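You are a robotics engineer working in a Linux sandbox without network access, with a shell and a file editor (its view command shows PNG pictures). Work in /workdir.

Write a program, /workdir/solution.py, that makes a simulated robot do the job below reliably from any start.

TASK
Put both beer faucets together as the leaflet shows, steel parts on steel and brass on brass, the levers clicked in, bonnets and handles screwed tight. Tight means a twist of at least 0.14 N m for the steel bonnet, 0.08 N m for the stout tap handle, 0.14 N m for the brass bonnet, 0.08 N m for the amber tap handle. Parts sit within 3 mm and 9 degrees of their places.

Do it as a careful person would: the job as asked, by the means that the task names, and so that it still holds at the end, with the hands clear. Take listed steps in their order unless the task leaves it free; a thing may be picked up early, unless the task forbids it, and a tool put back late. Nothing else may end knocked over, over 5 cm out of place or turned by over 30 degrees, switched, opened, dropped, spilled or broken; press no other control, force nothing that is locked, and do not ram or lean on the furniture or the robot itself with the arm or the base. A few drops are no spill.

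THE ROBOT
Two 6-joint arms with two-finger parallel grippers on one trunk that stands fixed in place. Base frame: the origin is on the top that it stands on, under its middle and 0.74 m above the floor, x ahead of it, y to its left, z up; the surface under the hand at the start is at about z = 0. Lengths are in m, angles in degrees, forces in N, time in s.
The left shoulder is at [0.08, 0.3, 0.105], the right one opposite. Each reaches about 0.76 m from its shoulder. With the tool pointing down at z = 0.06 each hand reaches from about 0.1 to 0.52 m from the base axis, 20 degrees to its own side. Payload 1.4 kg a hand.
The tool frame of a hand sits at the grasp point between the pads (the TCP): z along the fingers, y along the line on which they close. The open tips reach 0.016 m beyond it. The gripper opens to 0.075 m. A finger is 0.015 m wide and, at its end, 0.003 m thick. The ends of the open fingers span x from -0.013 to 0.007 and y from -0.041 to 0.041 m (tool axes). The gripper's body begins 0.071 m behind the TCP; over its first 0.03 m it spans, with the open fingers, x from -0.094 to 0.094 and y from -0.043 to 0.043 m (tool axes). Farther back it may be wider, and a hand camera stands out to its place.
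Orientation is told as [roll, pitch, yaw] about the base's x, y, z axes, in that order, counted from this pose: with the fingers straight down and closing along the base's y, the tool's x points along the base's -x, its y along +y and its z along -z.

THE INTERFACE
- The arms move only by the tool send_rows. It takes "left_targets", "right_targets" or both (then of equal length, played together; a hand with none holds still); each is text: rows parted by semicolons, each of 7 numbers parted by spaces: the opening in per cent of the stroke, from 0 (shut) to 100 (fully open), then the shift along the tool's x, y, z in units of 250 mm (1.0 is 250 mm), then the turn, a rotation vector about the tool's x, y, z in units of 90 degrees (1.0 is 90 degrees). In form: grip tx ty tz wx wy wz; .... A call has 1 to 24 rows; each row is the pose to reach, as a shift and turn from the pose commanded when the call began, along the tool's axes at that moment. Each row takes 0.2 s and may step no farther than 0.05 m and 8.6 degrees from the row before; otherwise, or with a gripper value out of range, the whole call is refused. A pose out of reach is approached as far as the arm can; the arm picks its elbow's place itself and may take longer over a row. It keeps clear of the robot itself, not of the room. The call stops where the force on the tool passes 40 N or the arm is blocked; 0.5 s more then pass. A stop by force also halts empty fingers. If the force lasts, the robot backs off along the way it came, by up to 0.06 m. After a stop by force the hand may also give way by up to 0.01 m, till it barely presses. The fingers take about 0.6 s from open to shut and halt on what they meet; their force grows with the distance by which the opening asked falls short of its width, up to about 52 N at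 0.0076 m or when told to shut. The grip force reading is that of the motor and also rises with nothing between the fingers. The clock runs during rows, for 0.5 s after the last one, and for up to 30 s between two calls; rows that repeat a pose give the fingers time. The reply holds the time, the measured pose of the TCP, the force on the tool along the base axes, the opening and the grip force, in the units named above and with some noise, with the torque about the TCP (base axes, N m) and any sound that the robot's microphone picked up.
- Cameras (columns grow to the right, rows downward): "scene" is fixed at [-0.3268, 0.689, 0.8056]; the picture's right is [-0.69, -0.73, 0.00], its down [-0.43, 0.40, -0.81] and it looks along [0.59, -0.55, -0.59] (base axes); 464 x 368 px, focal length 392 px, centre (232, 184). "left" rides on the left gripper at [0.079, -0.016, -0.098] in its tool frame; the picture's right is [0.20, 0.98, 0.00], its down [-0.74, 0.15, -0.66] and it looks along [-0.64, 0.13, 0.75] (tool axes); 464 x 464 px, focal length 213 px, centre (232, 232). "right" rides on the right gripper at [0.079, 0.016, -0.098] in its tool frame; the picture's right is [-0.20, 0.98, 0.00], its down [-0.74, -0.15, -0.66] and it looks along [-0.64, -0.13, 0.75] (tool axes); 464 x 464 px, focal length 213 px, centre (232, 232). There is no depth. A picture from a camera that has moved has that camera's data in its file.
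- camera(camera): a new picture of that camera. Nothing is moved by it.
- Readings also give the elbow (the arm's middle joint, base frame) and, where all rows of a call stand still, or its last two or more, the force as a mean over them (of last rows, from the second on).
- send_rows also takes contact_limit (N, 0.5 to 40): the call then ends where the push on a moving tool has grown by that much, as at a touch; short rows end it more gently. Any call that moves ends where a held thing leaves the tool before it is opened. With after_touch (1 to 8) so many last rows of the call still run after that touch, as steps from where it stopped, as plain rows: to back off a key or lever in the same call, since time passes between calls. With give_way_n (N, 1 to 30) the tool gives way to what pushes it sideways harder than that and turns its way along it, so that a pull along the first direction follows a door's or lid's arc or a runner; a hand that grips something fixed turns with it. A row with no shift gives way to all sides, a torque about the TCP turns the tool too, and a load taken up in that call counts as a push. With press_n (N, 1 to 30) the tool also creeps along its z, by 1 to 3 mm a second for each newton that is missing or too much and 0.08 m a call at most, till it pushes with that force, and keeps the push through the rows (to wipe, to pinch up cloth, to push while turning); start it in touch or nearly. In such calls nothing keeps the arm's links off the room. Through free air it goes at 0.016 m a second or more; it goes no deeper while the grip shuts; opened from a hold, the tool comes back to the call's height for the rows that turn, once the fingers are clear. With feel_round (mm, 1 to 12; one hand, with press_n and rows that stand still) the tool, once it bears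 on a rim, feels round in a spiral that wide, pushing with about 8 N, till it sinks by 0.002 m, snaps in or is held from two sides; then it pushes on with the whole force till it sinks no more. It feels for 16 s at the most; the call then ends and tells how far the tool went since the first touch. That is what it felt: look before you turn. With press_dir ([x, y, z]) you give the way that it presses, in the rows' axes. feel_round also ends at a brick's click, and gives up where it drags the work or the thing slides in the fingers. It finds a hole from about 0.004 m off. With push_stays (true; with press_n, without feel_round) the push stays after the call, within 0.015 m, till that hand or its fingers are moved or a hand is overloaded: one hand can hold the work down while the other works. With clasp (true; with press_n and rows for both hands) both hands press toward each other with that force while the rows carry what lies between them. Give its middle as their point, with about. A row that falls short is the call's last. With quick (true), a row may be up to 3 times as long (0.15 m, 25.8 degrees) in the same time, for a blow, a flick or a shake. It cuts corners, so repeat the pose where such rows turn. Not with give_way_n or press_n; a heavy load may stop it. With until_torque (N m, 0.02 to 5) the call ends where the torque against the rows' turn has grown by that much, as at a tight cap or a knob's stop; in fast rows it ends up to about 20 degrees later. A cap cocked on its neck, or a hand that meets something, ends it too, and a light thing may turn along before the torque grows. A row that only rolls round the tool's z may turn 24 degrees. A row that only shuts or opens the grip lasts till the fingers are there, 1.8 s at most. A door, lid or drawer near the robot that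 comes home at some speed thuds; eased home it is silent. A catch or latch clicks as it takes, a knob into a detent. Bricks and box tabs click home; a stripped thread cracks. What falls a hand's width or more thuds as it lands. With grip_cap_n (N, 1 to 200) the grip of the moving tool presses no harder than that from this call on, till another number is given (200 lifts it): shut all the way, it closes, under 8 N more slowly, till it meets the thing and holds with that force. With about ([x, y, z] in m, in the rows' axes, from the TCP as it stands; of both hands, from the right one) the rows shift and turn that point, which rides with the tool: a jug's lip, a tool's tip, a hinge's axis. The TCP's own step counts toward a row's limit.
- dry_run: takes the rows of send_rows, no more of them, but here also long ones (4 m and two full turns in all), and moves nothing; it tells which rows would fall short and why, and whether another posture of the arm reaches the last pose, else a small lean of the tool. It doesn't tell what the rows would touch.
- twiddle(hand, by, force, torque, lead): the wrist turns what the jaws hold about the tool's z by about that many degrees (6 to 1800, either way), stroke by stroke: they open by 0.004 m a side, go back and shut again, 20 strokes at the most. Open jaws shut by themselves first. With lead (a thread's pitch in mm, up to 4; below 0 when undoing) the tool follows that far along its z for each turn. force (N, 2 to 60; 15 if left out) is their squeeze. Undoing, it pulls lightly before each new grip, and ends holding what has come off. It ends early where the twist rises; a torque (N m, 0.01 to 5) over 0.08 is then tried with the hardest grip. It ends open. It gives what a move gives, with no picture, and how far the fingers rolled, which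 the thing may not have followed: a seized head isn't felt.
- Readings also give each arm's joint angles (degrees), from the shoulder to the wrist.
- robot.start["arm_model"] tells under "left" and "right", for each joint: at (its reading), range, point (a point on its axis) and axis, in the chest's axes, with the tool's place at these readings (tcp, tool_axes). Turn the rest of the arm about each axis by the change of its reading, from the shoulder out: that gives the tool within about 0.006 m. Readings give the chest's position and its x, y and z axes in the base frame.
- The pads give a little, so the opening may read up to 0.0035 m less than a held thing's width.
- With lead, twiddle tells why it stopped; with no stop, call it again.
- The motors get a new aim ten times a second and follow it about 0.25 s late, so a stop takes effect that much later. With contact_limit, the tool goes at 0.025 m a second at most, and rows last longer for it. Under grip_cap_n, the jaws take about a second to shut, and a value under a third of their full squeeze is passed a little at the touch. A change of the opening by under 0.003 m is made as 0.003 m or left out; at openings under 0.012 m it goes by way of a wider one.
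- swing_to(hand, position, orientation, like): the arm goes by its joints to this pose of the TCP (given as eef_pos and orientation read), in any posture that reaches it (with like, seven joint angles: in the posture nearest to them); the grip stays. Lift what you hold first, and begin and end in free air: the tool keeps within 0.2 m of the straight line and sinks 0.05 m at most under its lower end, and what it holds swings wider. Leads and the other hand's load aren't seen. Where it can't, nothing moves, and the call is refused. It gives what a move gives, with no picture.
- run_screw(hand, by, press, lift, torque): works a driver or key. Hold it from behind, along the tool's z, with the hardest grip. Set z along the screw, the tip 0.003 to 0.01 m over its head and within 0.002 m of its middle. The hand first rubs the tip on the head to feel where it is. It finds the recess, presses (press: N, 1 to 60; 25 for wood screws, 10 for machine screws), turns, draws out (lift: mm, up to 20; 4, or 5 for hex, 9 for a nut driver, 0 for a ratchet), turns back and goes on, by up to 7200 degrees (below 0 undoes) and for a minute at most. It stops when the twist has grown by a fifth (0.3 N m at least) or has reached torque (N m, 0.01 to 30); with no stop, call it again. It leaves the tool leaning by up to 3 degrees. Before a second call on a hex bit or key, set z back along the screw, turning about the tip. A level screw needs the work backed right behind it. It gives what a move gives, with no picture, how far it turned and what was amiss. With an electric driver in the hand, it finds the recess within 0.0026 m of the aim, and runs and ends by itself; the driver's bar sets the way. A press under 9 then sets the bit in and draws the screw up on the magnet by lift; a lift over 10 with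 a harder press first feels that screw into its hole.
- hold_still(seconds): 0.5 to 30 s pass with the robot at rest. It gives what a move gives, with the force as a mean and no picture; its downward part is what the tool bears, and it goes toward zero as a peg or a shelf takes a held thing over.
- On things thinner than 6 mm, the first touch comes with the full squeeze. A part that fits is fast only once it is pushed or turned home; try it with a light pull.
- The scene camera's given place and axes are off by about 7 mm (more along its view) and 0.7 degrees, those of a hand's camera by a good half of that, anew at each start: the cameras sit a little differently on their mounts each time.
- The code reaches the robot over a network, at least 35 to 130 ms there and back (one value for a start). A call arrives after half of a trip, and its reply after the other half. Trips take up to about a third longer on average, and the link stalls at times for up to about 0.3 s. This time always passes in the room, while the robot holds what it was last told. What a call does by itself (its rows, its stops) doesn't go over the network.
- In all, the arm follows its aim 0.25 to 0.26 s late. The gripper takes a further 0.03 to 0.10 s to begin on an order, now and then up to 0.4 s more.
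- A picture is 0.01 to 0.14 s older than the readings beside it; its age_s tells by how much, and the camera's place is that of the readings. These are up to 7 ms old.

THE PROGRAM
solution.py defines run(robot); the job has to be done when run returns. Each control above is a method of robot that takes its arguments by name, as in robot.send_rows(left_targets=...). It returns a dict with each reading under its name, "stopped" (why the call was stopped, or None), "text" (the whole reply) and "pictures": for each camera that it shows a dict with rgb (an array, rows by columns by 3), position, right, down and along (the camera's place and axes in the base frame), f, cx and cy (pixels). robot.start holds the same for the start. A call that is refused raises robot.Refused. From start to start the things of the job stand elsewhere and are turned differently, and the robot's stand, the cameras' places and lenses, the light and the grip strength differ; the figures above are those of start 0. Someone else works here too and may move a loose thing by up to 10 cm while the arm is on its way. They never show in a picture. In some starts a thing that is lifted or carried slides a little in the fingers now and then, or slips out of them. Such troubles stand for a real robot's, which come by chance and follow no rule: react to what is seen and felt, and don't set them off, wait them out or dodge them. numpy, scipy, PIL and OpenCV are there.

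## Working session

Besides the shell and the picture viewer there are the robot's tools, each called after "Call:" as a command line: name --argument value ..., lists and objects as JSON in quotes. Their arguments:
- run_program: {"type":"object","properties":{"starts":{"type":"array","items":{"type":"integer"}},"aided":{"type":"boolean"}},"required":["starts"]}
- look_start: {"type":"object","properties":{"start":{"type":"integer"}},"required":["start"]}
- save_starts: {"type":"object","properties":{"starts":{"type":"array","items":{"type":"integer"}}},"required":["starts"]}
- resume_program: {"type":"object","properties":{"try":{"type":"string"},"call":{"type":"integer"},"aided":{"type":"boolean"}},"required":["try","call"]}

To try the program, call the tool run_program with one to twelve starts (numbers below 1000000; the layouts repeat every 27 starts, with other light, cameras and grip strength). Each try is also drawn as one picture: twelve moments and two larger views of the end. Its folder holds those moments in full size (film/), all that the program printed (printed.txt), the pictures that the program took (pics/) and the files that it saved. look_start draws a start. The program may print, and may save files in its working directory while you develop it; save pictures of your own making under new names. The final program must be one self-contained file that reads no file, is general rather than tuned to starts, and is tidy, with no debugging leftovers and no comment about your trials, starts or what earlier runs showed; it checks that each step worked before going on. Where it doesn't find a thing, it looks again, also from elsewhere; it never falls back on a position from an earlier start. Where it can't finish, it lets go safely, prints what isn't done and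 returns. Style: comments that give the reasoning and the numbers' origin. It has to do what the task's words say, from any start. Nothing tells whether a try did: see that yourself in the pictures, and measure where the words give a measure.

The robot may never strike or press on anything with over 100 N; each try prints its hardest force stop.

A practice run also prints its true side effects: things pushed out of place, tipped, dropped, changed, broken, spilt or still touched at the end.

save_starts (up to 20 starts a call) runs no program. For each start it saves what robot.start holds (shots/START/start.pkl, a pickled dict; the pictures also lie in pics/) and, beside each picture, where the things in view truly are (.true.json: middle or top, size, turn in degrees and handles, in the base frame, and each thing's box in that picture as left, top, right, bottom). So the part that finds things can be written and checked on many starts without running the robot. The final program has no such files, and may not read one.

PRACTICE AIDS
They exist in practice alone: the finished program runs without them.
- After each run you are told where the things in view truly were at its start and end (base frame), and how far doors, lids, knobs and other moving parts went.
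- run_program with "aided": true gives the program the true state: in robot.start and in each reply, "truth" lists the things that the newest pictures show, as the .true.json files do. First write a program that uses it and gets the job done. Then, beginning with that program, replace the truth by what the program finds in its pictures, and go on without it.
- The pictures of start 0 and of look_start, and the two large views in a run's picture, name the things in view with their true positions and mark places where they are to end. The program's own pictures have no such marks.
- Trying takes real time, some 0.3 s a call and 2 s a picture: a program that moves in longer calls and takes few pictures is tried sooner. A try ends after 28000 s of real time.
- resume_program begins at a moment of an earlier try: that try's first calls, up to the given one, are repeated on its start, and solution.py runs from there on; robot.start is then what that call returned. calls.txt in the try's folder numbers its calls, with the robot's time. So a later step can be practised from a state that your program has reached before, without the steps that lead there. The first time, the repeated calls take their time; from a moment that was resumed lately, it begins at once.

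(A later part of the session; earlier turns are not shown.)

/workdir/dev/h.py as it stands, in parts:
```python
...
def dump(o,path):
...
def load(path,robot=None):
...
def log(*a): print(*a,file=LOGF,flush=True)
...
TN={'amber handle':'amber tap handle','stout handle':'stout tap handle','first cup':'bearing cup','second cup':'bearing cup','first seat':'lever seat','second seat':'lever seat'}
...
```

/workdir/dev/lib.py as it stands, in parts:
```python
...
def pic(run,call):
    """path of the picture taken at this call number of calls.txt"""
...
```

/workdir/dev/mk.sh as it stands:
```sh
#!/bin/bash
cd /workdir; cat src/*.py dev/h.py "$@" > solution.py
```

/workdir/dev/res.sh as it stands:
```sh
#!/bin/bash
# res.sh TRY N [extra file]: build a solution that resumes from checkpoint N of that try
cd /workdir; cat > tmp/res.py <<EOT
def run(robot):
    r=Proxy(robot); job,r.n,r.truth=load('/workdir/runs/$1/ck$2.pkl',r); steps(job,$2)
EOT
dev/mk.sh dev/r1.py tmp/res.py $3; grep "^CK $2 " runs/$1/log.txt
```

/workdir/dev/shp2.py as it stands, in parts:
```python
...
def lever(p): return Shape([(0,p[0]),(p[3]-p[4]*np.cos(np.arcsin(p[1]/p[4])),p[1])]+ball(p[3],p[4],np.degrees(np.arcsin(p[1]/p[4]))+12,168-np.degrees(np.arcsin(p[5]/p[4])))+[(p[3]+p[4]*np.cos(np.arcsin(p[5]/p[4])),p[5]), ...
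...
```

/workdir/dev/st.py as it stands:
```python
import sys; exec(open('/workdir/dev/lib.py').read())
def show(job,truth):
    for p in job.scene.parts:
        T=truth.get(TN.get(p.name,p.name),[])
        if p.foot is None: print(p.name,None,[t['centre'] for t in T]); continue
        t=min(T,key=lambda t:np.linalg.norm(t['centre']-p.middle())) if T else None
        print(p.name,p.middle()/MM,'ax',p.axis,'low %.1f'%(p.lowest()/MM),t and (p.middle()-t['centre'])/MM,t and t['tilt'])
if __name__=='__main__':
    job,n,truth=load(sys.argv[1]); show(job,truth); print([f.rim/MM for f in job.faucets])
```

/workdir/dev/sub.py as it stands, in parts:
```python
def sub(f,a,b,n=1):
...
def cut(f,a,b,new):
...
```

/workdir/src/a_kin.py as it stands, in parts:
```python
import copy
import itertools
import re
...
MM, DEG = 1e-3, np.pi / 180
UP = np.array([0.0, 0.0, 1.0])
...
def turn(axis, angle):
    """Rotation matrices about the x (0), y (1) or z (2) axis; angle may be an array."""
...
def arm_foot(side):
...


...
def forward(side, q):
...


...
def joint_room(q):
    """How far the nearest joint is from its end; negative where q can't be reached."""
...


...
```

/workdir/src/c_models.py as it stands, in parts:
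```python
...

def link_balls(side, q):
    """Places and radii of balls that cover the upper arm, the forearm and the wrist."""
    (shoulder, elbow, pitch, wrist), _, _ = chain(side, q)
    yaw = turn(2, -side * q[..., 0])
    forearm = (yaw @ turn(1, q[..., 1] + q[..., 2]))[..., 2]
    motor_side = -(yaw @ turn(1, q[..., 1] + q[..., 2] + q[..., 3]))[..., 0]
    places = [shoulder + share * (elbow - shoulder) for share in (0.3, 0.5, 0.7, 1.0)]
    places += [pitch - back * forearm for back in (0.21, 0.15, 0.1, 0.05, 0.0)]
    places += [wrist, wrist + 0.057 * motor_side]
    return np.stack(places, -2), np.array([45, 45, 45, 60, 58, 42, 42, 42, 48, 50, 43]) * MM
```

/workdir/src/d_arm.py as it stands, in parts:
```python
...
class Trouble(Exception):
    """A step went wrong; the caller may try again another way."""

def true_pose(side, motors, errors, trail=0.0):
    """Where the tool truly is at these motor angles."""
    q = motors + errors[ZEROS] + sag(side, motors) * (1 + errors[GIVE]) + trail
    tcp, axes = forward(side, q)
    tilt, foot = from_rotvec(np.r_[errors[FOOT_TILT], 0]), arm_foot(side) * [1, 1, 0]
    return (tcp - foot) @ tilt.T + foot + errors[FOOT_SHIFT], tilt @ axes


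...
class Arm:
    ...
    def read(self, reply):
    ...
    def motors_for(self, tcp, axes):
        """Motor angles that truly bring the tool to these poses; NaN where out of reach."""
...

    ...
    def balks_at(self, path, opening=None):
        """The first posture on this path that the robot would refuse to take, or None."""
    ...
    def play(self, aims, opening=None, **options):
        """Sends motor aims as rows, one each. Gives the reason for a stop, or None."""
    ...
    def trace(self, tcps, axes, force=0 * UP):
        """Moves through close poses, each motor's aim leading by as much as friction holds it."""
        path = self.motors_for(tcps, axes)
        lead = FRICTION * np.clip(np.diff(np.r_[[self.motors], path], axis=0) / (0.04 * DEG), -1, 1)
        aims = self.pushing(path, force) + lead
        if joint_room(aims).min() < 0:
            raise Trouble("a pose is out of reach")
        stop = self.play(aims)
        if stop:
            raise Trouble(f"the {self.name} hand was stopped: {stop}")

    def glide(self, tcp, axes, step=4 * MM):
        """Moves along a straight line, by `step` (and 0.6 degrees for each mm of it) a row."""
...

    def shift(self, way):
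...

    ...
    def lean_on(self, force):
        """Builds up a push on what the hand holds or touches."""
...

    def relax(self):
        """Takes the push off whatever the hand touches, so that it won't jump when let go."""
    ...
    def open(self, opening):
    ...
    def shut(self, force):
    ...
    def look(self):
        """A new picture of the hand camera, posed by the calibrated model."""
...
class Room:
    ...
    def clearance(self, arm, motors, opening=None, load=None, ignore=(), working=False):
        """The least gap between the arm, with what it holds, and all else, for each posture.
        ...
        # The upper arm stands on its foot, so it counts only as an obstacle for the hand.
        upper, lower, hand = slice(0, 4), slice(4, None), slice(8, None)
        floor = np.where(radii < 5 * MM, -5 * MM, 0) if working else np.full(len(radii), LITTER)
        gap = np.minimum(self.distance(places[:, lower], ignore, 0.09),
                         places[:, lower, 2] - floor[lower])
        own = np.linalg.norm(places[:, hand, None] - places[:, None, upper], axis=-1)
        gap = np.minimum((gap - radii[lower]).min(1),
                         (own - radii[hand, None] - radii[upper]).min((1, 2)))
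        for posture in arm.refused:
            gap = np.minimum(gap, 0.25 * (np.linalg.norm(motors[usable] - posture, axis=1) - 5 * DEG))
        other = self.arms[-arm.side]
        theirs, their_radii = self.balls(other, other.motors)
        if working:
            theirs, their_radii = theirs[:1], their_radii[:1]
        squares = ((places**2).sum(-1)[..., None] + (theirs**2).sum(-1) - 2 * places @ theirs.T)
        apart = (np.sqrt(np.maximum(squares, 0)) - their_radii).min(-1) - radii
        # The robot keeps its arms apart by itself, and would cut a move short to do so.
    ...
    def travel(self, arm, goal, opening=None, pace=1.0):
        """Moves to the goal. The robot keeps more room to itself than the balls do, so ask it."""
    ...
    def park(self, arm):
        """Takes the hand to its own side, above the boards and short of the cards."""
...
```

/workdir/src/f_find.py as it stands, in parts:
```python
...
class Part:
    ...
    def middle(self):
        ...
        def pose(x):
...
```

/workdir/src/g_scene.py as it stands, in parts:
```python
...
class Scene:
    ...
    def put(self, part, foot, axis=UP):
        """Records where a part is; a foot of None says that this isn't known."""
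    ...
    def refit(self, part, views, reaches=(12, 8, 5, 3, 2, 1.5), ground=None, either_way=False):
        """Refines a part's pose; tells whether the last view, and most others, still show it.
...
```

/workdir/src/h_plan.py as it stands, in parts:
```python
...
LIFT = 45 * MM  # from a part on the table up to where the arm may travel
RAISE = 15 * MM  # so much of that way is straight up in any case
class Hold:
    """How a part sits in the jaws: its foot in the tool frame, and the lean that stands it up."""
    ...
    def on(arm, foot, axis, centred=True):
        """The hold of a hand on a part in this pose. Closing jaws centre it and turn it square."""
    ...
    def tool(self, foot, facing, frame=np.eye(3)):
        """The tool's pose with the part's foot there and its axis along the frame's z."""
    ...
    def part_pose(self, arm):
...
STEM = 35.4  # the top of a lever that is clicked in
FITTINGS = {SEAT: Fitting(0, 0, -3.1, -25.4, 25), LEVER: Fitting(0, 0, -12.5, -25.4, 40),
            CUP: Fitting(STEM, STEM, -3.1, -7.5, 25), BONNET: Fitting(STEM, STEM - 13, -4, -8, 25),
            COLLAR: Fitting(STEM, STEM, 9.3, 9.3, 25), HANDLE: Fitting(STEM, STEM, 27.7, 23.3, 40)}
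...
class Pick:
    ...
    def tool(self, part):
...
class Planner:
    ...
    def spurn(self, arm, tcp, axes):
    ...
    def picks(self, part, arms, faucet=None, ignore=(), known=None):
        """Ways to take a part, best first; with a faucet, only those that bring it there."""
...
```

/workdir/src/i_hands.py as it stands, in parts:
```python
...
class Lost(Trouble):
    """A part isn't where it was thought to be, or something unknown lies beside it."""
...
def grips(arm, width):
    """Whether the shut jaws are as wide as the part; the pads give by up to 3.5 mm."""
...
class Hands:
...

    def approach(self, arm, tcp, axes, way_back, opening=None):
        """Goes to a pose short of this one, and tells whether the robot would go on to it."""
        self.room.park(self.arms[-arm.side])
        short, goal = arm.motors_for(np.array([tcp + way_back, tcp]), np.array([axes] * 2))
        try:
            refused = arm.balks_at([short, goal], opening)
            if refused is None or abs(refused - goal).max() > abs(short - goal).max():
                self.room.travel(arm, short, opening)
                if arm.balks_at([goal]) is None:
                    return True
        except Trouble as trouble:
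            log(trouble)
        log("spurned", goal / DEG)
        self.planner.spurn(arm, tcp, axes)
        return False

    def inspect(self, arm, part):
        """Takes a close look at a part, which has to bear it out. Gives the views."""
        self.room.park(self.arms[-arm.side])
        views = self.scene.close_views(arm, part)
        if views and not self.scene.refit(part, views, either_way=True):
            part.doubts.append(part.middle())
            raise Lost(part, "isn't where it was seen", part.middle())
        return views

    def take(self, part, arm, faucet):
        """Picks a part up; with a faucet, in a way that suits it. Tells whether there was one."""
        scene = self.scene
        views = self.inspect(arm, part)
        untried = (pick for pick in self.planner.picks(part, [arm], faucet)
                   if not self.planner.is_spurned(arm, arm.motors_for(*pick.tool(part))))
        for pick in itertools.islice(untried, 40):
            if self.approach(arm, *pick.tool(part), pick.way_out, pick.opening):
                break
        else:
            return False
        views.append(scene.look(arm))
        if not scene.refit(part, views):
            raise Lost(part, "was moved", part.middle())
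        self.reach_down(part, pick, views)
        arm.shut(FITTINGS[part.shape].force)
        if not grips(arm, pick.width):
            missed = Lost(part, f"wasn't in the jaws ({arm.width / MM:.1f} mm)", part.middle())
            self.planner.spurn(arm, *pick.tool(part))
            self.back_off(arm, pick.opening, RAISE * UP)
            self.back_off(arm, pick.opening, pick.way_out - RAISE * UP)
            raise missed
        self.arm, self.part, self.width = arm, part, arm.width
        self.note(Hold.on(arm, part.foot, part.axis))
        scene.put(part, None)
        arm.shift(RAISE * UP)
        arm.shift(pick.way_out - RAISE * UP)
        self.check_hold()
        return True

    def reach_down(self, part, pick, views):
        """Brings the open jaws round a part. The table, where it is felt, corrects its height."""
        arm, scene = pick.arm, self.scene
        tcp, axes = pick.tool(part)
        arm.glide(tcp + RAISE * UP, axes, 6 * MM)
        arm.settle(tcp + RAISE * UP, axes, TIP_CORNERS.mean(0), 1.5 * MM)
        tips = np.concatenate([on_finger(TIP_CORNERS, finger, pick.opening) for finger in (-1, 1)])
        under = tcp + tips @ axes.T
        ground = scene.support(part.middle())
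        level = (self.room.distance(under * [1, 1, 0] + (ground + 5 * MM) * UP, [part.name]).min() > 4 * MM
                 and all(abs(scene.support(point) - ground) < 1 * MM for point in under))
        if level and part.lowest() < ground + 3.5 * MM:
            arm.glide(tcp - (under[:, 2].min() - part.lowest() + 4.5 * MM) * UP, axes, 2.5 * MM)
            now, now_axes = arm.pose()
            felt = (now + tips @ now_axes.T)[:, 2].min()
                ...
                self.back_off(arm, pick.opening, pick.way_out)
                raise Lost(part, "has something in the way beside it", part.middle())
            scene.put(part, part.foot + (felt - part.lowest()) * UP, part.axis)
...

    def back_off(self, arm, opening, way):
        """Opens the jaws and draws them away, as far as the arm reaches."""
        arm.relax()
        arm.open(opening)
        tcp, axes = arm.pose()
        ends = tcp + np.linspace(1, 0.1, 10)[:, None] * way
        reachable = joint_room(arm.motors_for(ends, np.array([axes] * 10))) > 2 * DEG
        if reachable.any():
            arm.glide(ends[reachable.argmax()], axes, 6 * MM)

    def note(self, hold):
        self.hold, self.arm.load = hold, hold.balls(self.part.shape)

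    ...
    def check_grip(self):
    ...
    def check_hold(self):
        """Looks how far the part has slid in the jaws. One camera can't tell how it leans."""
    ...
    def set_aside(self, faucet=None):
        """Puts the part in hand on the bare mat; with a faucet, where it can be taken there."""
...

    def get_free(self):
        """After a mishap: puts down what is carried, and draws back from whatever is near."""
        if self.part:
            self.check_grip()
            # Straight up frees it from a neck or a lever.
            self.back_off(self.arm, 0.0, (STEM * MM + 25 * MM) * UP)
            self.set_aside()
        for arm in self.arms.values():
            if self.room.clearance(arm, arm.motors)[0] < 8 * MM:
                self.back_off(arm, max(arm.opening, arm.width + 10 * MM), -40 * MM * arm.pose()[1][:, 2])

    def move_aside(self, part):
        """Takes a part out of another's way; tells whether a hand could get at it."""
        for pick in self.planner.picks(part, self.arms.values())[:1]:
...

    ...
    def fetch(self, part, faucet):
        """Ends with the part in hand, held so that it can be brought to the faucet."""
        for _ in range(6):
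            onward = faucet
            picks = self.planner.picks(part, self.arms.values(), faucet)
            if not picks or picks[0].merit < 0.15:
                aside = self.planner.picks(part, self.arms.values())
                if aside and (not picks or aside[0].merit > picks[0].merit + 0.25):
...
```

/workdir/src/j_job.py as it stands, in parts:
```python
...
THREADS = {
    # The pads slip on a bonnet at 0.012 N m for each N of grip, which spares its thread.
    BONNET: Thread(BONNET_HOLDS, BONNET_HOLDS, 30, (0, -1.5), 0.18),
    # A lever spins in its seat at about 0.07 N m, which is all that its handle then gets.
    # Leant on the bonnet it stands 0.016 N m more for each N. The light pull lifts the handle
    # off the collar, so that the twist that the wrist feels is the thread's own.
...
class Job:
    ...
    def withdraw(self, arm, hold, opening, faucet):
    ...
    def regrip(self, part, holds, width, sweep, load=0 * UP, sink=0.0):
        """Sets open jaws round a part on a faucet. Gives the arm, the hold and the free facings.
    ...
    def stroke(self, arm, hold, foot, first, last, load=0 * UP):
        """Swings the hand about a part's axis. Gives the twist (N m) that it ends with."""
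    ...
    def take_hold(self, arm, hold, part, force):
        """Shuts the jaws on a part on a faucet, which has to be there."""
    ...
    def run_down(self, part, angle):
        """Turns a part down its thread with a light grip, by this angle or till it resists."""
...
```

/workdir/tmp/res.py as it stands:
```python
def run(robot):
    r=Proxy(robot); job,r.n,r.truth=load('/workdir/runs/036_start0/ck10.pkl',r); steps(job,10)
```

```bash
cd /workdir; grep -n -B10 -A14 "MISHAP 468" runs/058_start3/log.txt | cut -c1-220; cat runs/058_start3/printed.txt | head -20; python3 dev/st.py runs/058_start3/mis468.pkl
```

```text
84-the arm would meet the robot there
85-spurned [ 36.23 -17.44 146.96  61.    82.89  27.04]
86-spurned [ 15.36 -13.68 149.08  62.39  75.41  34.63]
87-the arm would meet the robot there
88-spurned [ 46.47 -30.58 150.81  59.59  88.64  30.35]
89-refit first cup [ 0.03 -0.21  0.34] [0.59 0.65 0.64]
90-MISHAP 447 the right hand was stopped: right hand out of reach, approached as far as the arm can | trace < glide < reach_down < take 
91-first cup right lean -22 merit 0.01 aside
92-refit first cup [-0.27 -0.56  0.06] [0.58 0.55]
93-refit first cup [0.18 0.43 0.16] [0.62 0.46 0.56]
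94:MISHAP 468 the right hand was stopped: right hand out of reach, approached as far as the arm can | trace < glide < shift < take 
95-robot [-1.95 -1.02  0.  ] -0.12428566083835166
96-find amber handle 0.63 [ 285.25 -366.67   11.  ] [-0.91 -0.41  0.  ]
97-find stout handle 0.41 [279.6  143.73  10.1 ] [ 0.97 -0.24  0.02]
98-find brass bonnet 0.69 [240.67 305.67  -0.04] [-0.  0.  1.]
99-find brass collar 0.60 [ 181.39 -217.52    0.84] [-0. -0.  1.]
100-find first cup 0.67 [440.42 -11.     0.76] [ 0. -0.  1.]
101-find second cup 0.00 None None
102-find steel bonnet 0.80 [ 484.54 -116.62   -0.82] [-0.  0.  1.]
103-find steel collar 0.88 [285.64 226.58  -0.45] [0. 0. 1.]
104-first cup right lean 22 merit 0.67 
105-refit first cup [ 0.49  0.37 -1.44] [0.62 0.63]
106-refit first cup [-0.21  0.24  0.67] [0.61 0.63 0.63]
107-felt -0.1 seen -0.0
108-refit first cup [0.02 0.   0.04] [0.61 0.63 0.63]
Mishap: the right hand was stopped: right hand out of reach, approached as far as the arm can.
Mishap: the right hand was stopped: right hand out of reach, approached as far as the arm can.
Mishap: the right hand was stopped: right hand out of reach, approached as far as the arm can.
Mishap: the right hand was stopped: right hand out of reach, approached as far as the arm can.
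Mishap: the right hand was stopped: right hand out of reach, approached as far as the arm can.
Mishap: the second cup wasn't in the jaws (10.8 mm).
Mishap: the second cup wasn't in the jaws (10.8 mm).
Mishap: the second cup wasn't in the jaws (10.8 mm).
Mishap: the second cup wasn't in the jaws (10.8 mm).
Mishap: the second cup wasn't in the jaws (10.8 mm).
Mishap: the second cup wasn't in the jaws (10.8 mm).
GAVE UP 5
amber handle [ 238.68 -387.69   11.79] ax [-0.91 -0.42  0.02] low -1.2 [-4.32 -0.69  0.79] 88
stout handle [329.56 131.95  11.27] ax [ 0.97 -0.24  0.07] low -0.2 [-3.44 -1.05 -0.73] 87
brass bonnet [240.48 305.18   8.45] ax [0. 0. 1.] low -0.1 [-2.52 -1.82 -0.55] 0
brass lever [ 231.89 -110.47  135.9 ] ax [0. 0. 1.] low 105.5 [-3.11 -0.47 -0.1 ] 1
brass collar [ 181.36 -217.82    7.68] ax [-0.  0.  1.] low 0.7 [-3.64 -0.82  0.68] 0
first cup None [[0.109, -0.219, 0.014], [0.443, -0.009, 0.006]]
second cup None [[0.109, -0.219, 0.014], [0.443, -0.009, 0.006]]
steel bonnet [ 482.87 -116.86    8.04] ax [-0.  0.  1.] low -0.5 [-4.13 -0.86 -0.96] 0
steel lever [232.3    9.53 135.9 ] ax [0. 0. 1.] low 105.5 [-2.7  -0.47 -0.1 ] 1
first seat [ 231.89 -110.47  110.  ] ax [0. 0. 1.] low 105.5 [-3.11 -0.47  0.  ] 0
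second seat [232.3    9.53 110.  ] ax [0. 0. 1.] low 105.5 [-2.7  -0.47  0.  ] 0
steel collar [285.52 226.27   7.56] ax [0. 0. 1.] low 0.6 [-2.48 -0.73  0.56] 0
[array([232.3 ,   9.53, 130.9 ]), array([ 231.89, -110.47,  130.9 ])]
```

```bash
cd /workdir; grep -h "^Mishap" runs/05[3-8]*/printed.txt | cut -c1-150 | sort | uniq -c | sort -rn; for d in runs/056* runs/058*; do echo $d $(grep -E "^hold" $d/log.txt | sed -E 's/hold \[ *([-0-9.]+) +([-0-9.]+) +([-0-9.]+) *\].*/\1,\3/' | tr '\n' ' '); done; sed -n 468,490p runs/058_start3/calls.txt | tr '\n' ';'
```

```text
     16 Mishap: the right hand was stopped: right hand out of reach, approached as far as the arm can.
     11 Mishap: no hand can get at the steel lever.
      6 Mishap: the second cup wasn't in the jaws (10.8 mm).
      6 Mishap: no hand can get at the first cup.
      3 Mishap: the second seat isn't where it was seen.
      3 Mishap: no way past the robot itself.
      2 Mishap: the stout handle won't come tight.
      2 Mishap: the stout handle is where no hand can get at it.
      2 Mishap: the left hand was stopped: left hand out of reach, approached as far as the arm can.
      1 Mishap: the stout handle slipped out.
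      1 Mishap: the stout handle isn't where it was seen.
      1 Mishap: the stout handle has left its faucet.
      1 Mishap: the steel lever has left its faucet.
      1 Mishap: the second seat won't go on.
      1 Mishap: the second seat wasn't in the jaws (0.0 mm).
      1 Mishap: the right hand was stopped: stopped in row 3 (right hand): the arm was blocked (arm near the robot's body); the commanded pose is now the meas
      1 Mishap: the left hand was stopped: stopped in row 4 (left hand): the held thing left the tool; the commanded pose is now the measured one.
      1 Mishap: the first seat isn't where it lay.
      1 Mishap: the brass lever has something in the way beside it.
      1 Mishap: the brass collar was moved.
runs/056_start1 -0.52,-0.85 -0.08,-0.93 -0.5,-0.63 -0.38,-0.53 -0.81,1.13 -1.62,-0.15 -0.54,0.82 0.16,-1.62 -0.43,0.71 -0.95,-1.22 -1.78,1.3 0.07,1.17 -0.88,1.45 -0.27,0.52
runs/056_start2 0.16,-0.31 0.47,-0.21
runs/056_start3 0.2,0.07 0.01,-0.8 -0.11,-1.06 0.14,-0.29 0.07,-0.79
runs/056_start4 -1.03,-0.75 -0.71,-0.73 1.25,-0.49
runs/058_start2 -0.44,-0.51 -0.09,0.34 0.57,0.1 0.66,-0.35 0.2,0.09 0.1,0.64 -0.52,-0.35 -0.79,-0.48 -0.6,-0.64 -0.2,-0.76 0.03,0.18 -1.65,0.38 -0.81,1.1 1.28,-1.14
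runs/058_start3 0.03,-0.25 0.27,0.22 0.13,0.12 -0.42,-1.63 -0.25,0.07 -1.85,-0.36
runs/058_start4 1.36,1.21 -3.05,0.84 0.08,0.22 0.36,-1.25 -0.34,-0.17 -0.69,2.42 -0.41,0.11 -0.86,0.13 0.92,-2.5 -0.36,0.31 -0.03,-0.27
runs/058_start5 -0.16,-1.25 -0.47,0.07 -0.28,-0.85 0.05,0.67 -0.02,-0.28 -0.53,-0.68 -0.7,0.27 -0.08,-0.21 -0.99,-0.77 -0.36,0.23 -0.22,-0.09 -1.5,-1.08 -0.79,-0.22 0.95,-0.05
runs/058_start6 0.58,0.12 -0.51,-0.13 -1.48,-0.96 -0.85,-0.55 -0.8,-0.04 -1.31,-1.16 -1.21,0.83 0.11,-0.75 0.61,-1.56 -0.34,0.25 -0.33,-0.03 -0.34,0.71 0.71,-1.76 -0.41,0.4 0.61,-1.32
runs/058_start8 -0.09,-0.42 -0.18,-0.1 0.2,1.07 0.57,0.34 -1.08,0.87 0.56,0.5 -1.,-0.28 0.1,1.4 -1.07,-1.57 -1.17,0.98 -0.29,-1.41 -0.62,1.11 0.31,0.94 -0.96,1.39 -0.79,1.06 -0.07,1.11
468 721.6 s send_rows;469 722.6 s send_rows;470 723.6 s send_rows;471 724.4 s send_rows;472 725.3 s send_rows;473 726.4 s send_rows;474 727.3 s send_rows;475 728.3 s send_rows;476 729.3 s send_rows;477 730.2 s send_rows;478 730.3 s dry_run;479 732.9 s send_rows;480 733.0 s dry_run;481 736.4 s send_rows;482 736.5 s camera;483 736.7 s dry_run;484 738.3 s send_rows;485 738.4 s camera;486 738.6 s dry_run;487 741.5 s send_rows;488 741.6 s camera;489 741.9 s dry_run;490 747.1 s send_rows;
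```

```bash
cd /workdir; cat dev/crop.py; python3 dev/crop.py runs/058_start4 0.343 0.434 0.012 12 380 640 2>&1 | tail -3; sed -n 466,486p runs/058_start4/calls.txt | tr '\n' ';'
```

```text
# crop.py rundir x y z [n] [from to]: nearest views of a point (by told camera poses)
import sys,glob,json,cv2,numpy as np
d=sys.argv[1]; P=np.array(sys.argv[2:5],float)/1e3; n=int(sys.argv[5]) if len(sys.argv)>5 else 6; lo,hi=map(int,sys.argv[6:8]) if len(sys.argv)>7 else (0,9999); L=[]
for f in glob.glob(d+'/pics/*t.json'):
    if not lo<=int(f.split('/')[-1].split('_')[0])<=hi: continue
    j=json.load(open(f)); j=j.get('camera',j) if isinstance(j.get('camera'),dict) else j
    v=P-j['position']; z=v@j['along']; u=232+213*np.array([v@j['right'],v@j['down']])/z
    if z>0 and (u>25).all() and u[0]<440 and u[1]<300: L.append((np.linalg.norm(v),f,u,z))
ims=[]
for _,f,u,z in sorted(L,key=lambda a:a[0])[:n]:
    s=320/(213*0.13/z); im=cv2.warpAffine(cv2.imread(f[:-4]+'png'),np.array([[s,0,160-s*u[0]],[0,s,160-s*u[1]]]),(320,320),flags=cv2.INTER_CUBIC); cv2.putText(im,f.split('/')[-1][:-5],(3,12),0,0.45,(255,255,0)); ims.append(im)
ims+=[0*ims[0]]*(-len(ims)%4)
cv2.imwrite('/workdir/tmp/m.png',np.vstack([np.hstack(ims[k:k+4]) for k in range(0,len(ims),4)]))
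466 645.5 s dry_run;467 649.7 s send_rows;468 649.9 s dry_run;469 651.5 s send_rows;470 651.6 s camera;471 651.9 s dry_run;472 655.3 s send_rows;473 655.4 s camera;474 655.9 s dry_run;475 656.0 s dry_run;476 657.4 s send_rows;477 657.5 s dry_run;478 657.6 s camera;479 659.3 s send_rows;480 661.5 s send_rows;481 663.4 s send_rows;482 664.8 s send_rows;483 666.4 s send_rows;484 667.4 s send_rows;485 668.6 s send_rows;486 670.6 s send_rows;
```

```bash
cd /workdir; cat > tmp/a.py <<'EOF'
exec(open('/workdir/dev/lib.py').read())
job,n,truth=load('runs/058_start4/mis483.pkl'); print(truth['stout tap handle']); h=job.hands; print(h.hold.lean/DEG,h.hold.foot/MM,h.width,h.arm.width,h.arm.pose()[0]/MM)
ims=[cv2.imread(pic('runs/058_start4',c)) for c in (470,473,478)]; cv2.imwrite('tmp/m.png',np.hstack(ims))
EOF
python3 tmp/a.py
```

```text
[{'name': 'stout tap handle', 'centre': [0.297, 0.4, 0.017], 'size': [0.028, 0.028, 0.104], 'yaw': 148.0, 'tilt': 81, 'foot_top_z': [-0.01, 0.043]}]
-64.04103164458856 [-52.99  -0.    35.14] 0.0227 0.0002 [316.26 382.3   47.17]
```

View /workdir/tmp/m.png

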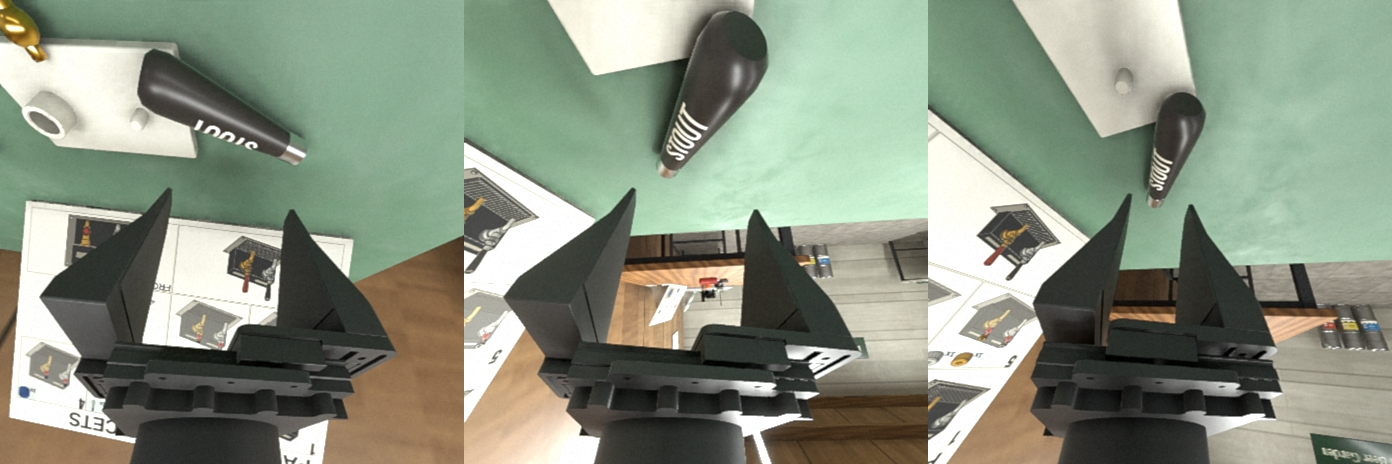

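```bash
cd /workdir; cat > tmp/e.py <<'EOF'
import sys; sys.path.insert(0,'/workdir/dev')
from sub import *
sub('src/c_models.py','def link_balls(side, q):','''def guard_gap(side, q):
    """How far a hand is from the guard that the robot keeps round that arm's own foot.

    The guard is far coarser than the parts; this is a fit to dry_run's refusals, good to 8 mm.
    """
    tcp, axes = forward(side, q)
    balls = np.array([(92, -19 * side, -113, 48), (-59, 0, -69, 103),
                      (-11, -36, -38, 68), (-11, 36, -38, 68)]) * MM
    at = tcp[..., None, :] + balls[:, :3] @ axes.swapaxes(-1, -2) - arm_foot(side) * [1, 1, 0]
    plate = np.linalg.norm(at - np.clip(at, (0.004, -0.071, 0.05), (0.004, 0.071, 0.05)), axis=-1)
    post = np.linalg.norm(at - np.clip(at, 0, (0, 0, 0.135)), axis=-1) - 0.026
    return (np.minimum(plate, post) - balls[:, 3]).min(-1)


def link_balls(side, q):''')
sub('src/d_arm.py','''        for posture in arm.refused:''','''        gap = np.minimum(gap, (guard_gap(arm.side, motors[usable]) + 8 * MM) / (4 if working else 1))
        for posture in arm.refused:''')
H='src/i_hands.py'
cut(H,'    def approach(','    def inspect','''    def approach(self, arm, tcp, axes, way_back, opening=None, near=()):
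        """Goes to a pose short of this one, and tells whether the robot would go on to it.

        It also has to be willing to go to the shifts of that pose that are listed in `near`.
        """
        self.room.park(self.arms[-arm.side])
        ways = np.array([way_back, 0 * UP, *near])
        short, *goals = arm.motors_for(tcp + ways, np.array([axes] * len(ways)))
        try:
            refused = arm.balks_at([short, *goals], opening)
            if refused is None or abs(refused - goals[0]).max() > abs(short - goals).max():
                self.room.travel(arm, short, opening)
                if arm.balks_at(goals) is None:
                    return True
        except Trouble as trouble:
            log(trouble)
        log("spurned", goals[0] / DEG)
        self.planner.spurn(arm, tcp, axes)
        return False

''')
cut(H,'''            if self.approach(arm, *pick.tool(part), pick.way_out, pick.opening):''','    def reach_down','''            # The touch on the table aims 8 mm deeper than the pick.
            if self.approach(arm, *pick.tool(part), pick.way_out, pick.opening, [-8 * MM * UP, RAISE * UP]):
                break
        else:
            return False
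        views.append(scene.look(arm))
        if not scene.refit(part, views):
            raise Lost(part, "was moved", part.middle())
        try:
            self.reach_down(part, pick, views)
            arm.shut(FITTINGS[part.shape].force)
            if not grips(arm, pick.width):
                raise Lost(part, f"wasn't in the jaws ({arm.width / MM:.1f} mm)", part.middle())
        except Trouble:
            self.planner.spurn(arm, *pick.tool(part))
            self.back_off(arm, pick.opening, RAISE * UP)
            self.back_off(arm, pick.opening, pick.way_out - RAISE * UP)
            raise
        self.arm, self.part, self.width = arm, part, arm.width
        self.note(Hold.on(arm, part.foot, part.axis))
        scene.put(part, None)
        arm.shift(RAISE * UP)
        arm.shift(pick.way_out - RAISE * UP)
        self.check_hold()
        return True

''')
sub(H,'''                self.planner.spurn(arm, tcp, axes)
                self.back_off(arm, pick.opening, pick.way_out)
                raise Lost(part, "has''','''                raise Lost(part, "has''')
cut(H,'    def back_off(','    def note(','''    def back_off(self, arm, opening, way):
        """Sets the jaws' opening and draws them away, as far as the arm reaches."""
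        arm.relax()
        arm.open(opening)
        tcp, axes = arm.pose()
        ends = tcp + np.linspace(1, 0.1, 10)[:, None] * way
        reachable = joint_room(arm.motors_for(ends, np.array([axes] * 10))) > 2 * DEG
        if reachable.any():
            with contextlib.suppress(OutOfReach):
                arm.glide(ends[reachable.argmax()], axes, 6 * MM)

''')
cut(H,'    def get_free(','    def move_aside','''    def get_free(self):
        """After a mishap: puts down what is carried, and draws back from whatever is near."""
        if self.part:
            self.check_grip()
            foot = self.hold.part_pose(self.arm)[0]
            # Straight up frees it from a neck or a lever.
            self.back_off(self.arm, 0.0, (LIFT if foot[2] < 0.1 else STEM * MM + 25 * MM) * UP)
            self.set_aside()
        for arm in self.arms.values():
            if self.room.clearance(arm, arm.motors)[0] < 8 * MM:
                self.back_off(arm, max(arm.opening, arm.width + 10 * MM), -40 * MM * arm.pose()[1][:, 2])

''')
D='src/d_arm.py'
sub(D,'''def true_pose(''','''class OutOfReach(Trouble):
    """The arm can't take a pose, or the robot won't let it."""


def true_pose(''')
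sub(D,'''            raise Trouble("a pose is out of reach")
        stop = self.play(aims)
        if stop:
            raise Trouble(f"the {self.name} hand was stopped: {stop}")''','''            raise OutOfReach(f"a pose is out of the {self.name} hand's reach")
        stop = self.play(aims)
        if stop:
            raise (OutOfReach if "out of reach" in stop else Trouble)(
                f"the {self.name} hand was stopped: {stop}")''')
sub('src/a_kin.py','import copy\n','import contextlib\nimport copy\n')
J='src/j_job.py'
sub(J,'''        for _ in range(6):
            try:
                step(*arguments)''','''        for _ in range(6):
            try:
                if self.hands.part:
                    self.hands.get_free()
                step(*arguments)''')
EOF
python3 tmp/e.py; cat > tmp/a.py <<'EOF'
exec(open('/workdir/dev/lib.py').read())
good,bound=pickle.load(open('tmp/gb.pkl','rb'))
print(np.percentile(guard_gap(-1,np.array([g[0] for g in good]))/MM,[0,0.5,2,5]),np.percentile(guard_gap(-1,np.array([g[0] for g in bound]))/MM,[2,10,50,90,98]))
for f,name in(('058_start4/mis1360','brass collar'),('058_start3/ck4','first cup'),('058_start3/ck4','second cup')):
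    job,n,truth=load(f'runs/{f}.pkl'); part=next(p for p in job.scene.parts if p.name==name); job.planner.spurned={s:np.zeros((0,6)) for s in(1,-1)}
    if part.foot is None: continue
    print(name,part.foot/MM,'now',guard_gap(-1,job.arms[-1].motors)/MM)
    for fa in (job.faucets[1],None):
        P=job.planner.picks(part,job.arms.values(),fa); print(len(P),[(p.arm.name,round(p.hold.lean/DEG),round(p.spin/DEG),round(p.merit,2),round(guard_gap(p.arm.side,p.arm.motors_for(*p.tool(part)))/MM)) for p in P[:5]])
EOF
python3 tmp/a.py
```

```text
[-17.38  -9.81  -3.48   2.09] [-14.71  -8.7   -0.33   6.98  13.83]
brass collar [ 113.53 -177.7     1.21] now -8.362413778760159
153 [('left', 29, -82, np.float64(0.65), 209), ('left', 29, -90, np.float64(0.65), 206), ('left', 29, -75, np.float64(0.65), 215), ('left', 29, -98, np.float64(0.65), 206), ('left', 29, -68, np.float64(0.65), 225)]
271 [('left', 22, -82, np.float64(0.74), 221), ('left', 22, -90, np.float64(0.74), 218), ('left', 22, -75, np.float64(0.74), 227), ('left', 22, -98, np.float64(0.74), 218), ('left', 22, -68, np.float64(0.74), 236)]
first cup [ 103.36 -219.53    0.68] now 78.73533158435437
2 [('left', 36, -120, np.float64(-0.39), 275), ('left', 36, -120, np.float64(-0.75), 275)]
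6 [('right', -12, 15, np.float64(-0.37), -3), ('left', 36, -120, np.float64(-0.38), 275), ('right', -22, 0, np.float64(-0.47), -8), ('right', -22, 0, np.float64(-0.72), -8), ('left', 36, -120, np.float64(-0.75), 275)]
```

```bash
cd /workdir; for s in 2 5 6 8; do echo "#### $s"; grep -E "MISHAP|twists|^left|===== 1[01]|===== [67]" runs/058_start$s/log.txt | cut -c1-170 | awk '/^left/{printf "%s ",$4; next}{print}' | head -32; done
```

```text
#### 2
MISHAP 242 the second seat isn't where it was seen | inspect < take < fetch < place 
===== 6 bonnet steel call 710 t 1115.5
0.03 -0.01 0.05 -0.01 0.13 0.02 0.03 0.17 twists [0.32 0.31 0.36 0.39 0.32 0.27] left lean 22 [-22.5 -67.5] [ 1.64 -3.47 -1.38] 
twists [0.34 0.4  0.35 0.44 0.38 0.24] left lean 22 [-22.5 -67.5] [ 0.35 -1.07 -0.85] 
===== 7 bonnet brass call 833 t 1356.3
-0.06 0.02 0.06 0.09 0.03 0.06 0.09 0.20 twists [0.38 0.27 0.33 0.51 0.34 0.22] left lean 22 [-30. -75.] [ 0.29 -2.31 -1.21] 
twists [0.34 0.31 0.22 0.46 0.34 0.24] left lean 22 [-30. -75.] [ 0.36 -2.29 -1.01] 
===== 10 handle steel call 1023 t 1686.0
-0.03 0.02 0.23 0.25 0.32 0.07 0.13 0.07 0.29 0.30 twists [0.27 0.26 0.26 0.31 0.3  0.31] right lean 38 [90. 45.] [14.52  8.    2.73] 
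twists [0.08 0.12 0.15 0.16 0.16 0.17] right lean 38 [90. 45.] [9.82 9.1  1.76] 
===== 11 handle brass call 1151 t 1945.8
0.07 -0.08 0.15 0.11 0.13 0.08 0.17 0.01 0.39 0.35 twists [0.13 0.21 0.1  0.23 0.19 0.24] right lean 32 [82.5 37.5] [13.25  5.93  1.43] 
twists [0.2  0.21 0.18 0.24 0.22 0.26] right lean 32 [82.5 37.5] [12.12  7.64  0.37] 
#### 5
MISHAP 269 the right hand was stopped: right hand out of reach, approached as far as the arm can | trace < glide < reach_down < take 
MISHAP 287 the right hand was stopped: right hand out of reach, approached as far as the arm can | trace < glide < reach_down < take 
MISHAP 307 the right hand was stopped: right hand out of reach, approached as far as the arm can | trace < glide < reach_down < take 
MISHAP 540 the right hand was stopped: right hand out of reach, approached as far as the arm can | trace < glide < reach_down < take 
===== 6 bonnet steel call 622 t 1011.1
MISHAP 642 the right hand was stopped: right hand out of reach, approached as far as the arm can | trace < glide < reach_down < take 
0.09 0.06 0.06 0.02 0.04 0.14 0.10 0.20 twists [0.34 0.35 0.37 0.29 0.47 0.45] right lean 22 [90. 45.] [0.23 0.31 0.16] 
twists [0.28 0.33 0.32 0.21 0.45 0.47] right lean 22 [90. 45.] [ 0.46 -0.41 -0.87] 
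===== 7 bonnet brass call 800 t 1340.8
MISHAP 814 the left hand was stopped: left hand out of reach, approached as far as the arm can | trace < glide < reach_down < take 
-0.03 0.07 0.08 0.09 0.16 twists [0.1  0.16 0.1  0.11 0.08 0.07] right lean 22 [82.5 37.5] [-1.12 -0.12 -0.9 ] 
twists [0.1  0.15 0.08 0.05 0.03 0.04] right lean 22 [82.5 37.5] [-0.89  0.04 -0.67] 
twists [ 0.02  0.04  0.04 -0.02  0.04 -0.  ] right lean 22 [82.5 37.5] [-0.01  0.16 -0.37] 
twists [-0.02 -0.    0.08  0.02  0.03 -0.01] right lean 22 [82.5 37.5] [ 0.05  0.48 -0.76] 
0.22 twists [0.17 0.44 0.48 0.3  0.26 0.43] right lean 22 [82.5 37.5] [ 1.59  0.78 -0.52] 
twists [0.22 0.41 0.44 0.24 0.26 0.4 ] right lean 22 [82.5 37.5] [2.42 2.25 0.09] 
MISHAP 1082 the brass collar was moved | take < fetch < place < fit 
===== 10 handle steel call 1137 t 1857.9
0.10 -0.09 -0.12 -0.10 -0.07 -0.04 -0.10 -0.10 0.11 -0.04 twists [0.04 0.03 0.04 0.08 0.1  0.11] right lean 32 [90. 45.] [ 9.63 11.84  2.84] 
twists [-0.03 -0.01 -0.01  0.04  0.03  0.02] right lean 32 [90. 45.] [ 6.67 10.19  1.63] 
twists [0.08 0.09 0.14 0.12 0.1  0.01] right lean 32 [90. 45.] [ 9.02 10.68  1.39] 
twists [-0.01  0.08  0.05  0.11  0.09  0.1 ] right lean 32 [90. 45.] [ 8.37 10.53  1.28] 
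-0.07 0.10 twists [-0.07 -0.08 -0.04 -0.01  0.02  0.01] right lean 32 [90. 45.] [ 7.38 12.59  2.16] 
twists [-0.02  0.05  0.05  0.02  0.07  0.08] right lean 32 [90. 45.] [7.18 9.7  1.1 ] 
twists [0.04 0.1  0.11 0.04 0.05 0.05] right lean 32 [90. 45.] [7.91 9.8  0.49] 
twists [ 0.04 -0.    0.03  0.02  0.08  0.1 ] right lean 32 [90. 45.] [ 7.15 10.19  1.22] 
-0.05 -0.03 -0.06 0.08 twists [0.09 0.09 0.05 0.04 0.12 0.14] right lean 32 [90. 45.] [9.84 9.85 1.93] 
twists [0.08 0.06 0.1  0.06 0.08 0.09] right lean 32 [90. 45.] [8.15 9.29 0.75] 
twists [0.04 0.08 0.01 0.05 0.1  0.04] right lean 32 [90. 45.] [7.23 9.1  0.74] 
twists [-0.02  0.04  0.05  0.07  0.07  0.09] right lean 32 [90. 45.] [ 8.47 10.51  1.36] 
0.04 0.10 0.09 0.16 0.12 0.01 0.04 0.01 0.07 -0.09 twists [-0.04 -0.04 -0.01 -0.    0.04  0.06] right lean 32 [90. 45.] [ 7.57 11.57  0.95] 
twists [-0.06 -0.05 -0.01  0.06 -0.07 -0.01] right lean 32 [90. 45.] [ 7.25 11.1   0.27] 
#### 6
MISHAP 358 the second seat won't go on | lower < place < fit < insist 
===== 6 bonnet steel call 630 t 997.2
0.05 0.00 0.04 -0.07 0.01 0.01 0.01 0.07 twists [0.2  0.07 0.38 0.31 0.15 0.27] right lean 22 [90. 45.] [ 1.75  1.19 -0.89] 
twists [0.19 0.15 0.42 0.3  0.13 0.28] right lean 22 [90. 45.] [ 2.26  1.75 -0.2 ] 
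===== 7 bonnet brass call 753 t 1233.8
0.04 0.06 -0.05 0.00 0.05 0.05 0.11 0.17 twists [0.21 0.34 0.21 0.17 0.36 0.36] right lean 22 [75. 30.] [-0.33 -0.53 -0.93] 
twists [0.26 0.32 0.26 0.14 0.38 0.31] right lean 22 [75. 30.] [ 0.42 -0.06 -1.36] 
===== 10 handle steel call 950 t 1589.5
0.00 0.02 0.06 0.15 0.15 0.10 0.12 0.07 0.12 0.11 twists [0.17 0.23 0.27 0.32 0.27 0.28] right lean 32 [82.5 37.5] [16.7   4.62  2.86] 
twists [0.21 0.19 0.16 0.17 0.25 0.19] right lean 32 [82.5 37.5] [13.11  7.08  1.47] 
===== 11 handle brass call 1093 t 1878.5
0.17 0.35 0.21 -0.01 -0.07 0.08 0.22 0.14 0.22 0.24 0.19 twists [0.04 0.11 0.08 0.17 0.18 0.12] right lean 32 [67.5 22.5] [14.86  5.31  2.21] 
twists [0.17 0.17 0.12 0.17 0.21 0.18] right lean 32 [67.5 22.5] [12.98  3.52  0.4 ] 
#### 8
MISHAP 486 the left hand was stopped: left hand out of reach, approached as far as the arm can | trace < glide < reach_down < take 
===== 6 bonnet steel call 588 t 888.1
0.13 0.05 0.10 0.08 0.06 0.09 0.05 0.29 twists [0.34 0.26 0.47 0.4  0.33 0.43] right lean 22 [75. 30.] [ 0.59 -0.09 -3.87] 
twists [0.3  0.25 0.45 0.38 0.4  0.39] right lean 22 [75. 30.] [ 0.84  0.44 -2.87] 
===== 7 bonnet brass call 717 t 1143.0
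0.07 0.08 0.14 0.08 0.12 0.11 0.00 0.24 twists [0.29 0.43 0.53 0.31 0.29 0.5 ] right lean 22 [67.5 22.5] [ 3.16  1.37 -2.2 ] 
twists [0.27 0.4  0.53 0.39 0.27 0.59] right lean 22 [67.5 22.5] [ 2.96  1.64 -2.12] 
===== 10 handle steel call 926 t 1512.2
-0.01 -0.06 -0.01 -0.11 0.05 0.01 -0.06 -0.07 -0.13 -0.09 twists [0.09 0.05 0.1  0.08 0.09 0.14] left lean 32 [-37.5 -82.5] [  2.65 -14.38  -0.45] 
twists [0.06 0.08 0.13 0.06 0.14 0.12] left lean 32 [-37.5 -82.5] [  2.98 -11.24  -0.97] 
twists [0.09 0.12 0.09 0.16 0.17 0.21] left lean 32 [-37.5 -82.5] [  2.15 -14.09  -0.23] 
twists [0.1  0.14 0.11 0.1  0.11 0.13] left lean 32 [-37.5 -82.5] [  1.82 -12.25  -0.87] 
===== 11 handle brass call 1106 t 1833.6
0.51 0.64 0.72 0.55 0.66 0.66 0.55 0.74 0.84 0.76 0.76 twists [0.18 0.17 0.2  0.23 0.25 0.31] right lean 38 [67.5 22.5] [11.75  5.06 -0.25] 
twists [0.25 0.33 0.24 0.36 0.26 0.36] right lean 38 [67.5 22.5] [14.17  3.05 -0.55] 
```

```bash
cd /workdir; cat > dev/x6.py <<'EOF'
REC=[]
def rel(job,part):
    r=job.scene.robot; T={t['name']:t for t in r.seen}; h=T.get(TN[part.name]); l=T.get(part.faucet.metal+' lever')
    return (None if not(h and l) else (round(h['yaw']-l['yaw'])%360,h['yaw'],h['tilt'],h['centre']))
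def probe(job,part,load,grip,n=1):
    thread=THREADS[part.shape]; r=job.scene.robot
    arm,hold,facings=job.regrip(part,thread.firm_holds,2*part.shape.radius,45*DEG,thread.load); opening=arm.opening; stops=np.linspace(facings[0],facings[-1],7); arm.look()
    for ld in load:
        rec=dict(load=ld,side=arm.side,foot=part.foot,lean=hold.lean,errors=arm.errors,before=rel(job,part))
        for mode in('open','shut'):
            L=np.array([ld[0],0,ld[1]])*(mode=='shut')
            if mode=='shut': job.take_hold(arm,hold,part,grip); arm.lean_on(turn(2,facings[0])@L)
            S=[]
            for ends in zip(stops,stops[1:]):
                m=arm.motors.copy(); job.stroke(arm,hold,part.foot,*ends,L); S.append((arm.aim.copy(),arm.motors.copy(),m,arm.force,np.array(arm.reply[arm.name+'_torque']),ends[1],rel(job,part)))
            rec[mode]=S
            if mode=='shut': arm.relax(); arm.open(opening)
            job.stroke(arm,hold,part.foot,facings[-1],facings[0])
        rec['after']=rel(job,part); REC.append(rec); log('probe',ld,rec['before'],rec['after'],[s[-1] and s[-1][0] for s in S])
    job.withdraw(arm,hold,opening,part.faucet); pickle.dump(REC,open('rec.pkl','wb'))
def screw(job,part):
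    faucet,fitting=part.faucet,FITTINGS[part.shape]; job.scene.put(part,faucet.at((fitting.end+fitting.home)/2))
    job.run_down(part,300*DEG); probe(job,part,[(0,0),(7,3)],52)
    job.run_down(part,900*DEG); job.scene.put(part,faucet.at(fitting.home)); probe(job,part,[(0,0),(0,3),(4,3),(7,3),(7,3),(10,3),(0,0)],52)
Job.screw=screw
_steps=steps
def steps(job,first):
    job.scene.robot.camera(camera='scene'); log([t['name'] for t in job.scene.robot.seen]); _steps(job,first,12)
Job.finish=lambda *a:None
EOF
dev/res.sh 058_start5 10 dev/x6.py
```

```text
CK 10 1137
```

Call:
resume_program --try "058_start5" --call 1137 --aided true

```text
start 5: the program ran to its end; ended at 2888 s after 618 calls; force stops 0; side effects: none; picture: runs/060_start5/film.png
truly, at the start (base frame, m): lever seat middle [0.08, 0.099, 0.005], turned -91.0 degrees; bearing cup middle [0.354, 0.159, 0.006], turned 44.0 degrees; steel collar middle [0.086, -0.001, 0.007], turned 90.0 degrees; steel lever middle [0.336, -0.167, 0.007], turned 33.0 degrees; steel bonnet middle [0.169, -0.286, 0.009], turned 80.0 degrees; stout tap handle middle [0.307, 0.218, 0.021], turned 174.0 degrees; brass lever middle [0.215, 0.364, 0.007], turned -14.0 degrees; brass bonnet middle [0.146, 0.268, 0.009], turned -115.0 degrees; amber tap handle middle [0.271, -0.388, 0.011], turned -143.0 degrees; faucet parts card middle [0.526, -0.347, 0.142], turned -80.0 degrees; drying board middle [0.31, -0.255, 0.014], turned -90.0 degrees; drying board middle [0.279, 0.244, 0.014], turned -87.0 degrees; leaflet middle [0.556, 0.391, 0.133], turned -75.0 degrees
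truly, at the end (base frame, m): brass collar middle [0.185, -0.06, 0.147], turned 138.0 degrees; steel bonnet middle [0.185, 0.06, 0.132], turned -137.0 degrees; stout tap handle middle [0.185, 0.062, 0.206], turned 140.0 degrees; brass lever middle [0.185, -0.06, 0.136], turned -135.0 degrees; brass bonnet middle [0.185, -0.06, 0.132], turned 148.0 degrees; amber tap handle middle [0.184, -0.059, 0.206], turned -41.0 degrees; drying board middle [0.31, -0.255, 0.014], turned -90.0 degrees; drying board middle [0.279, 0.244, 0.014], turned -87.0 degrees; faucet parts card middle [0.526, -0.347, 0.142], turned -80.0 degrees; leaflet middle [0.556, 0.391, 0.133], turned -75.0 degrees
```

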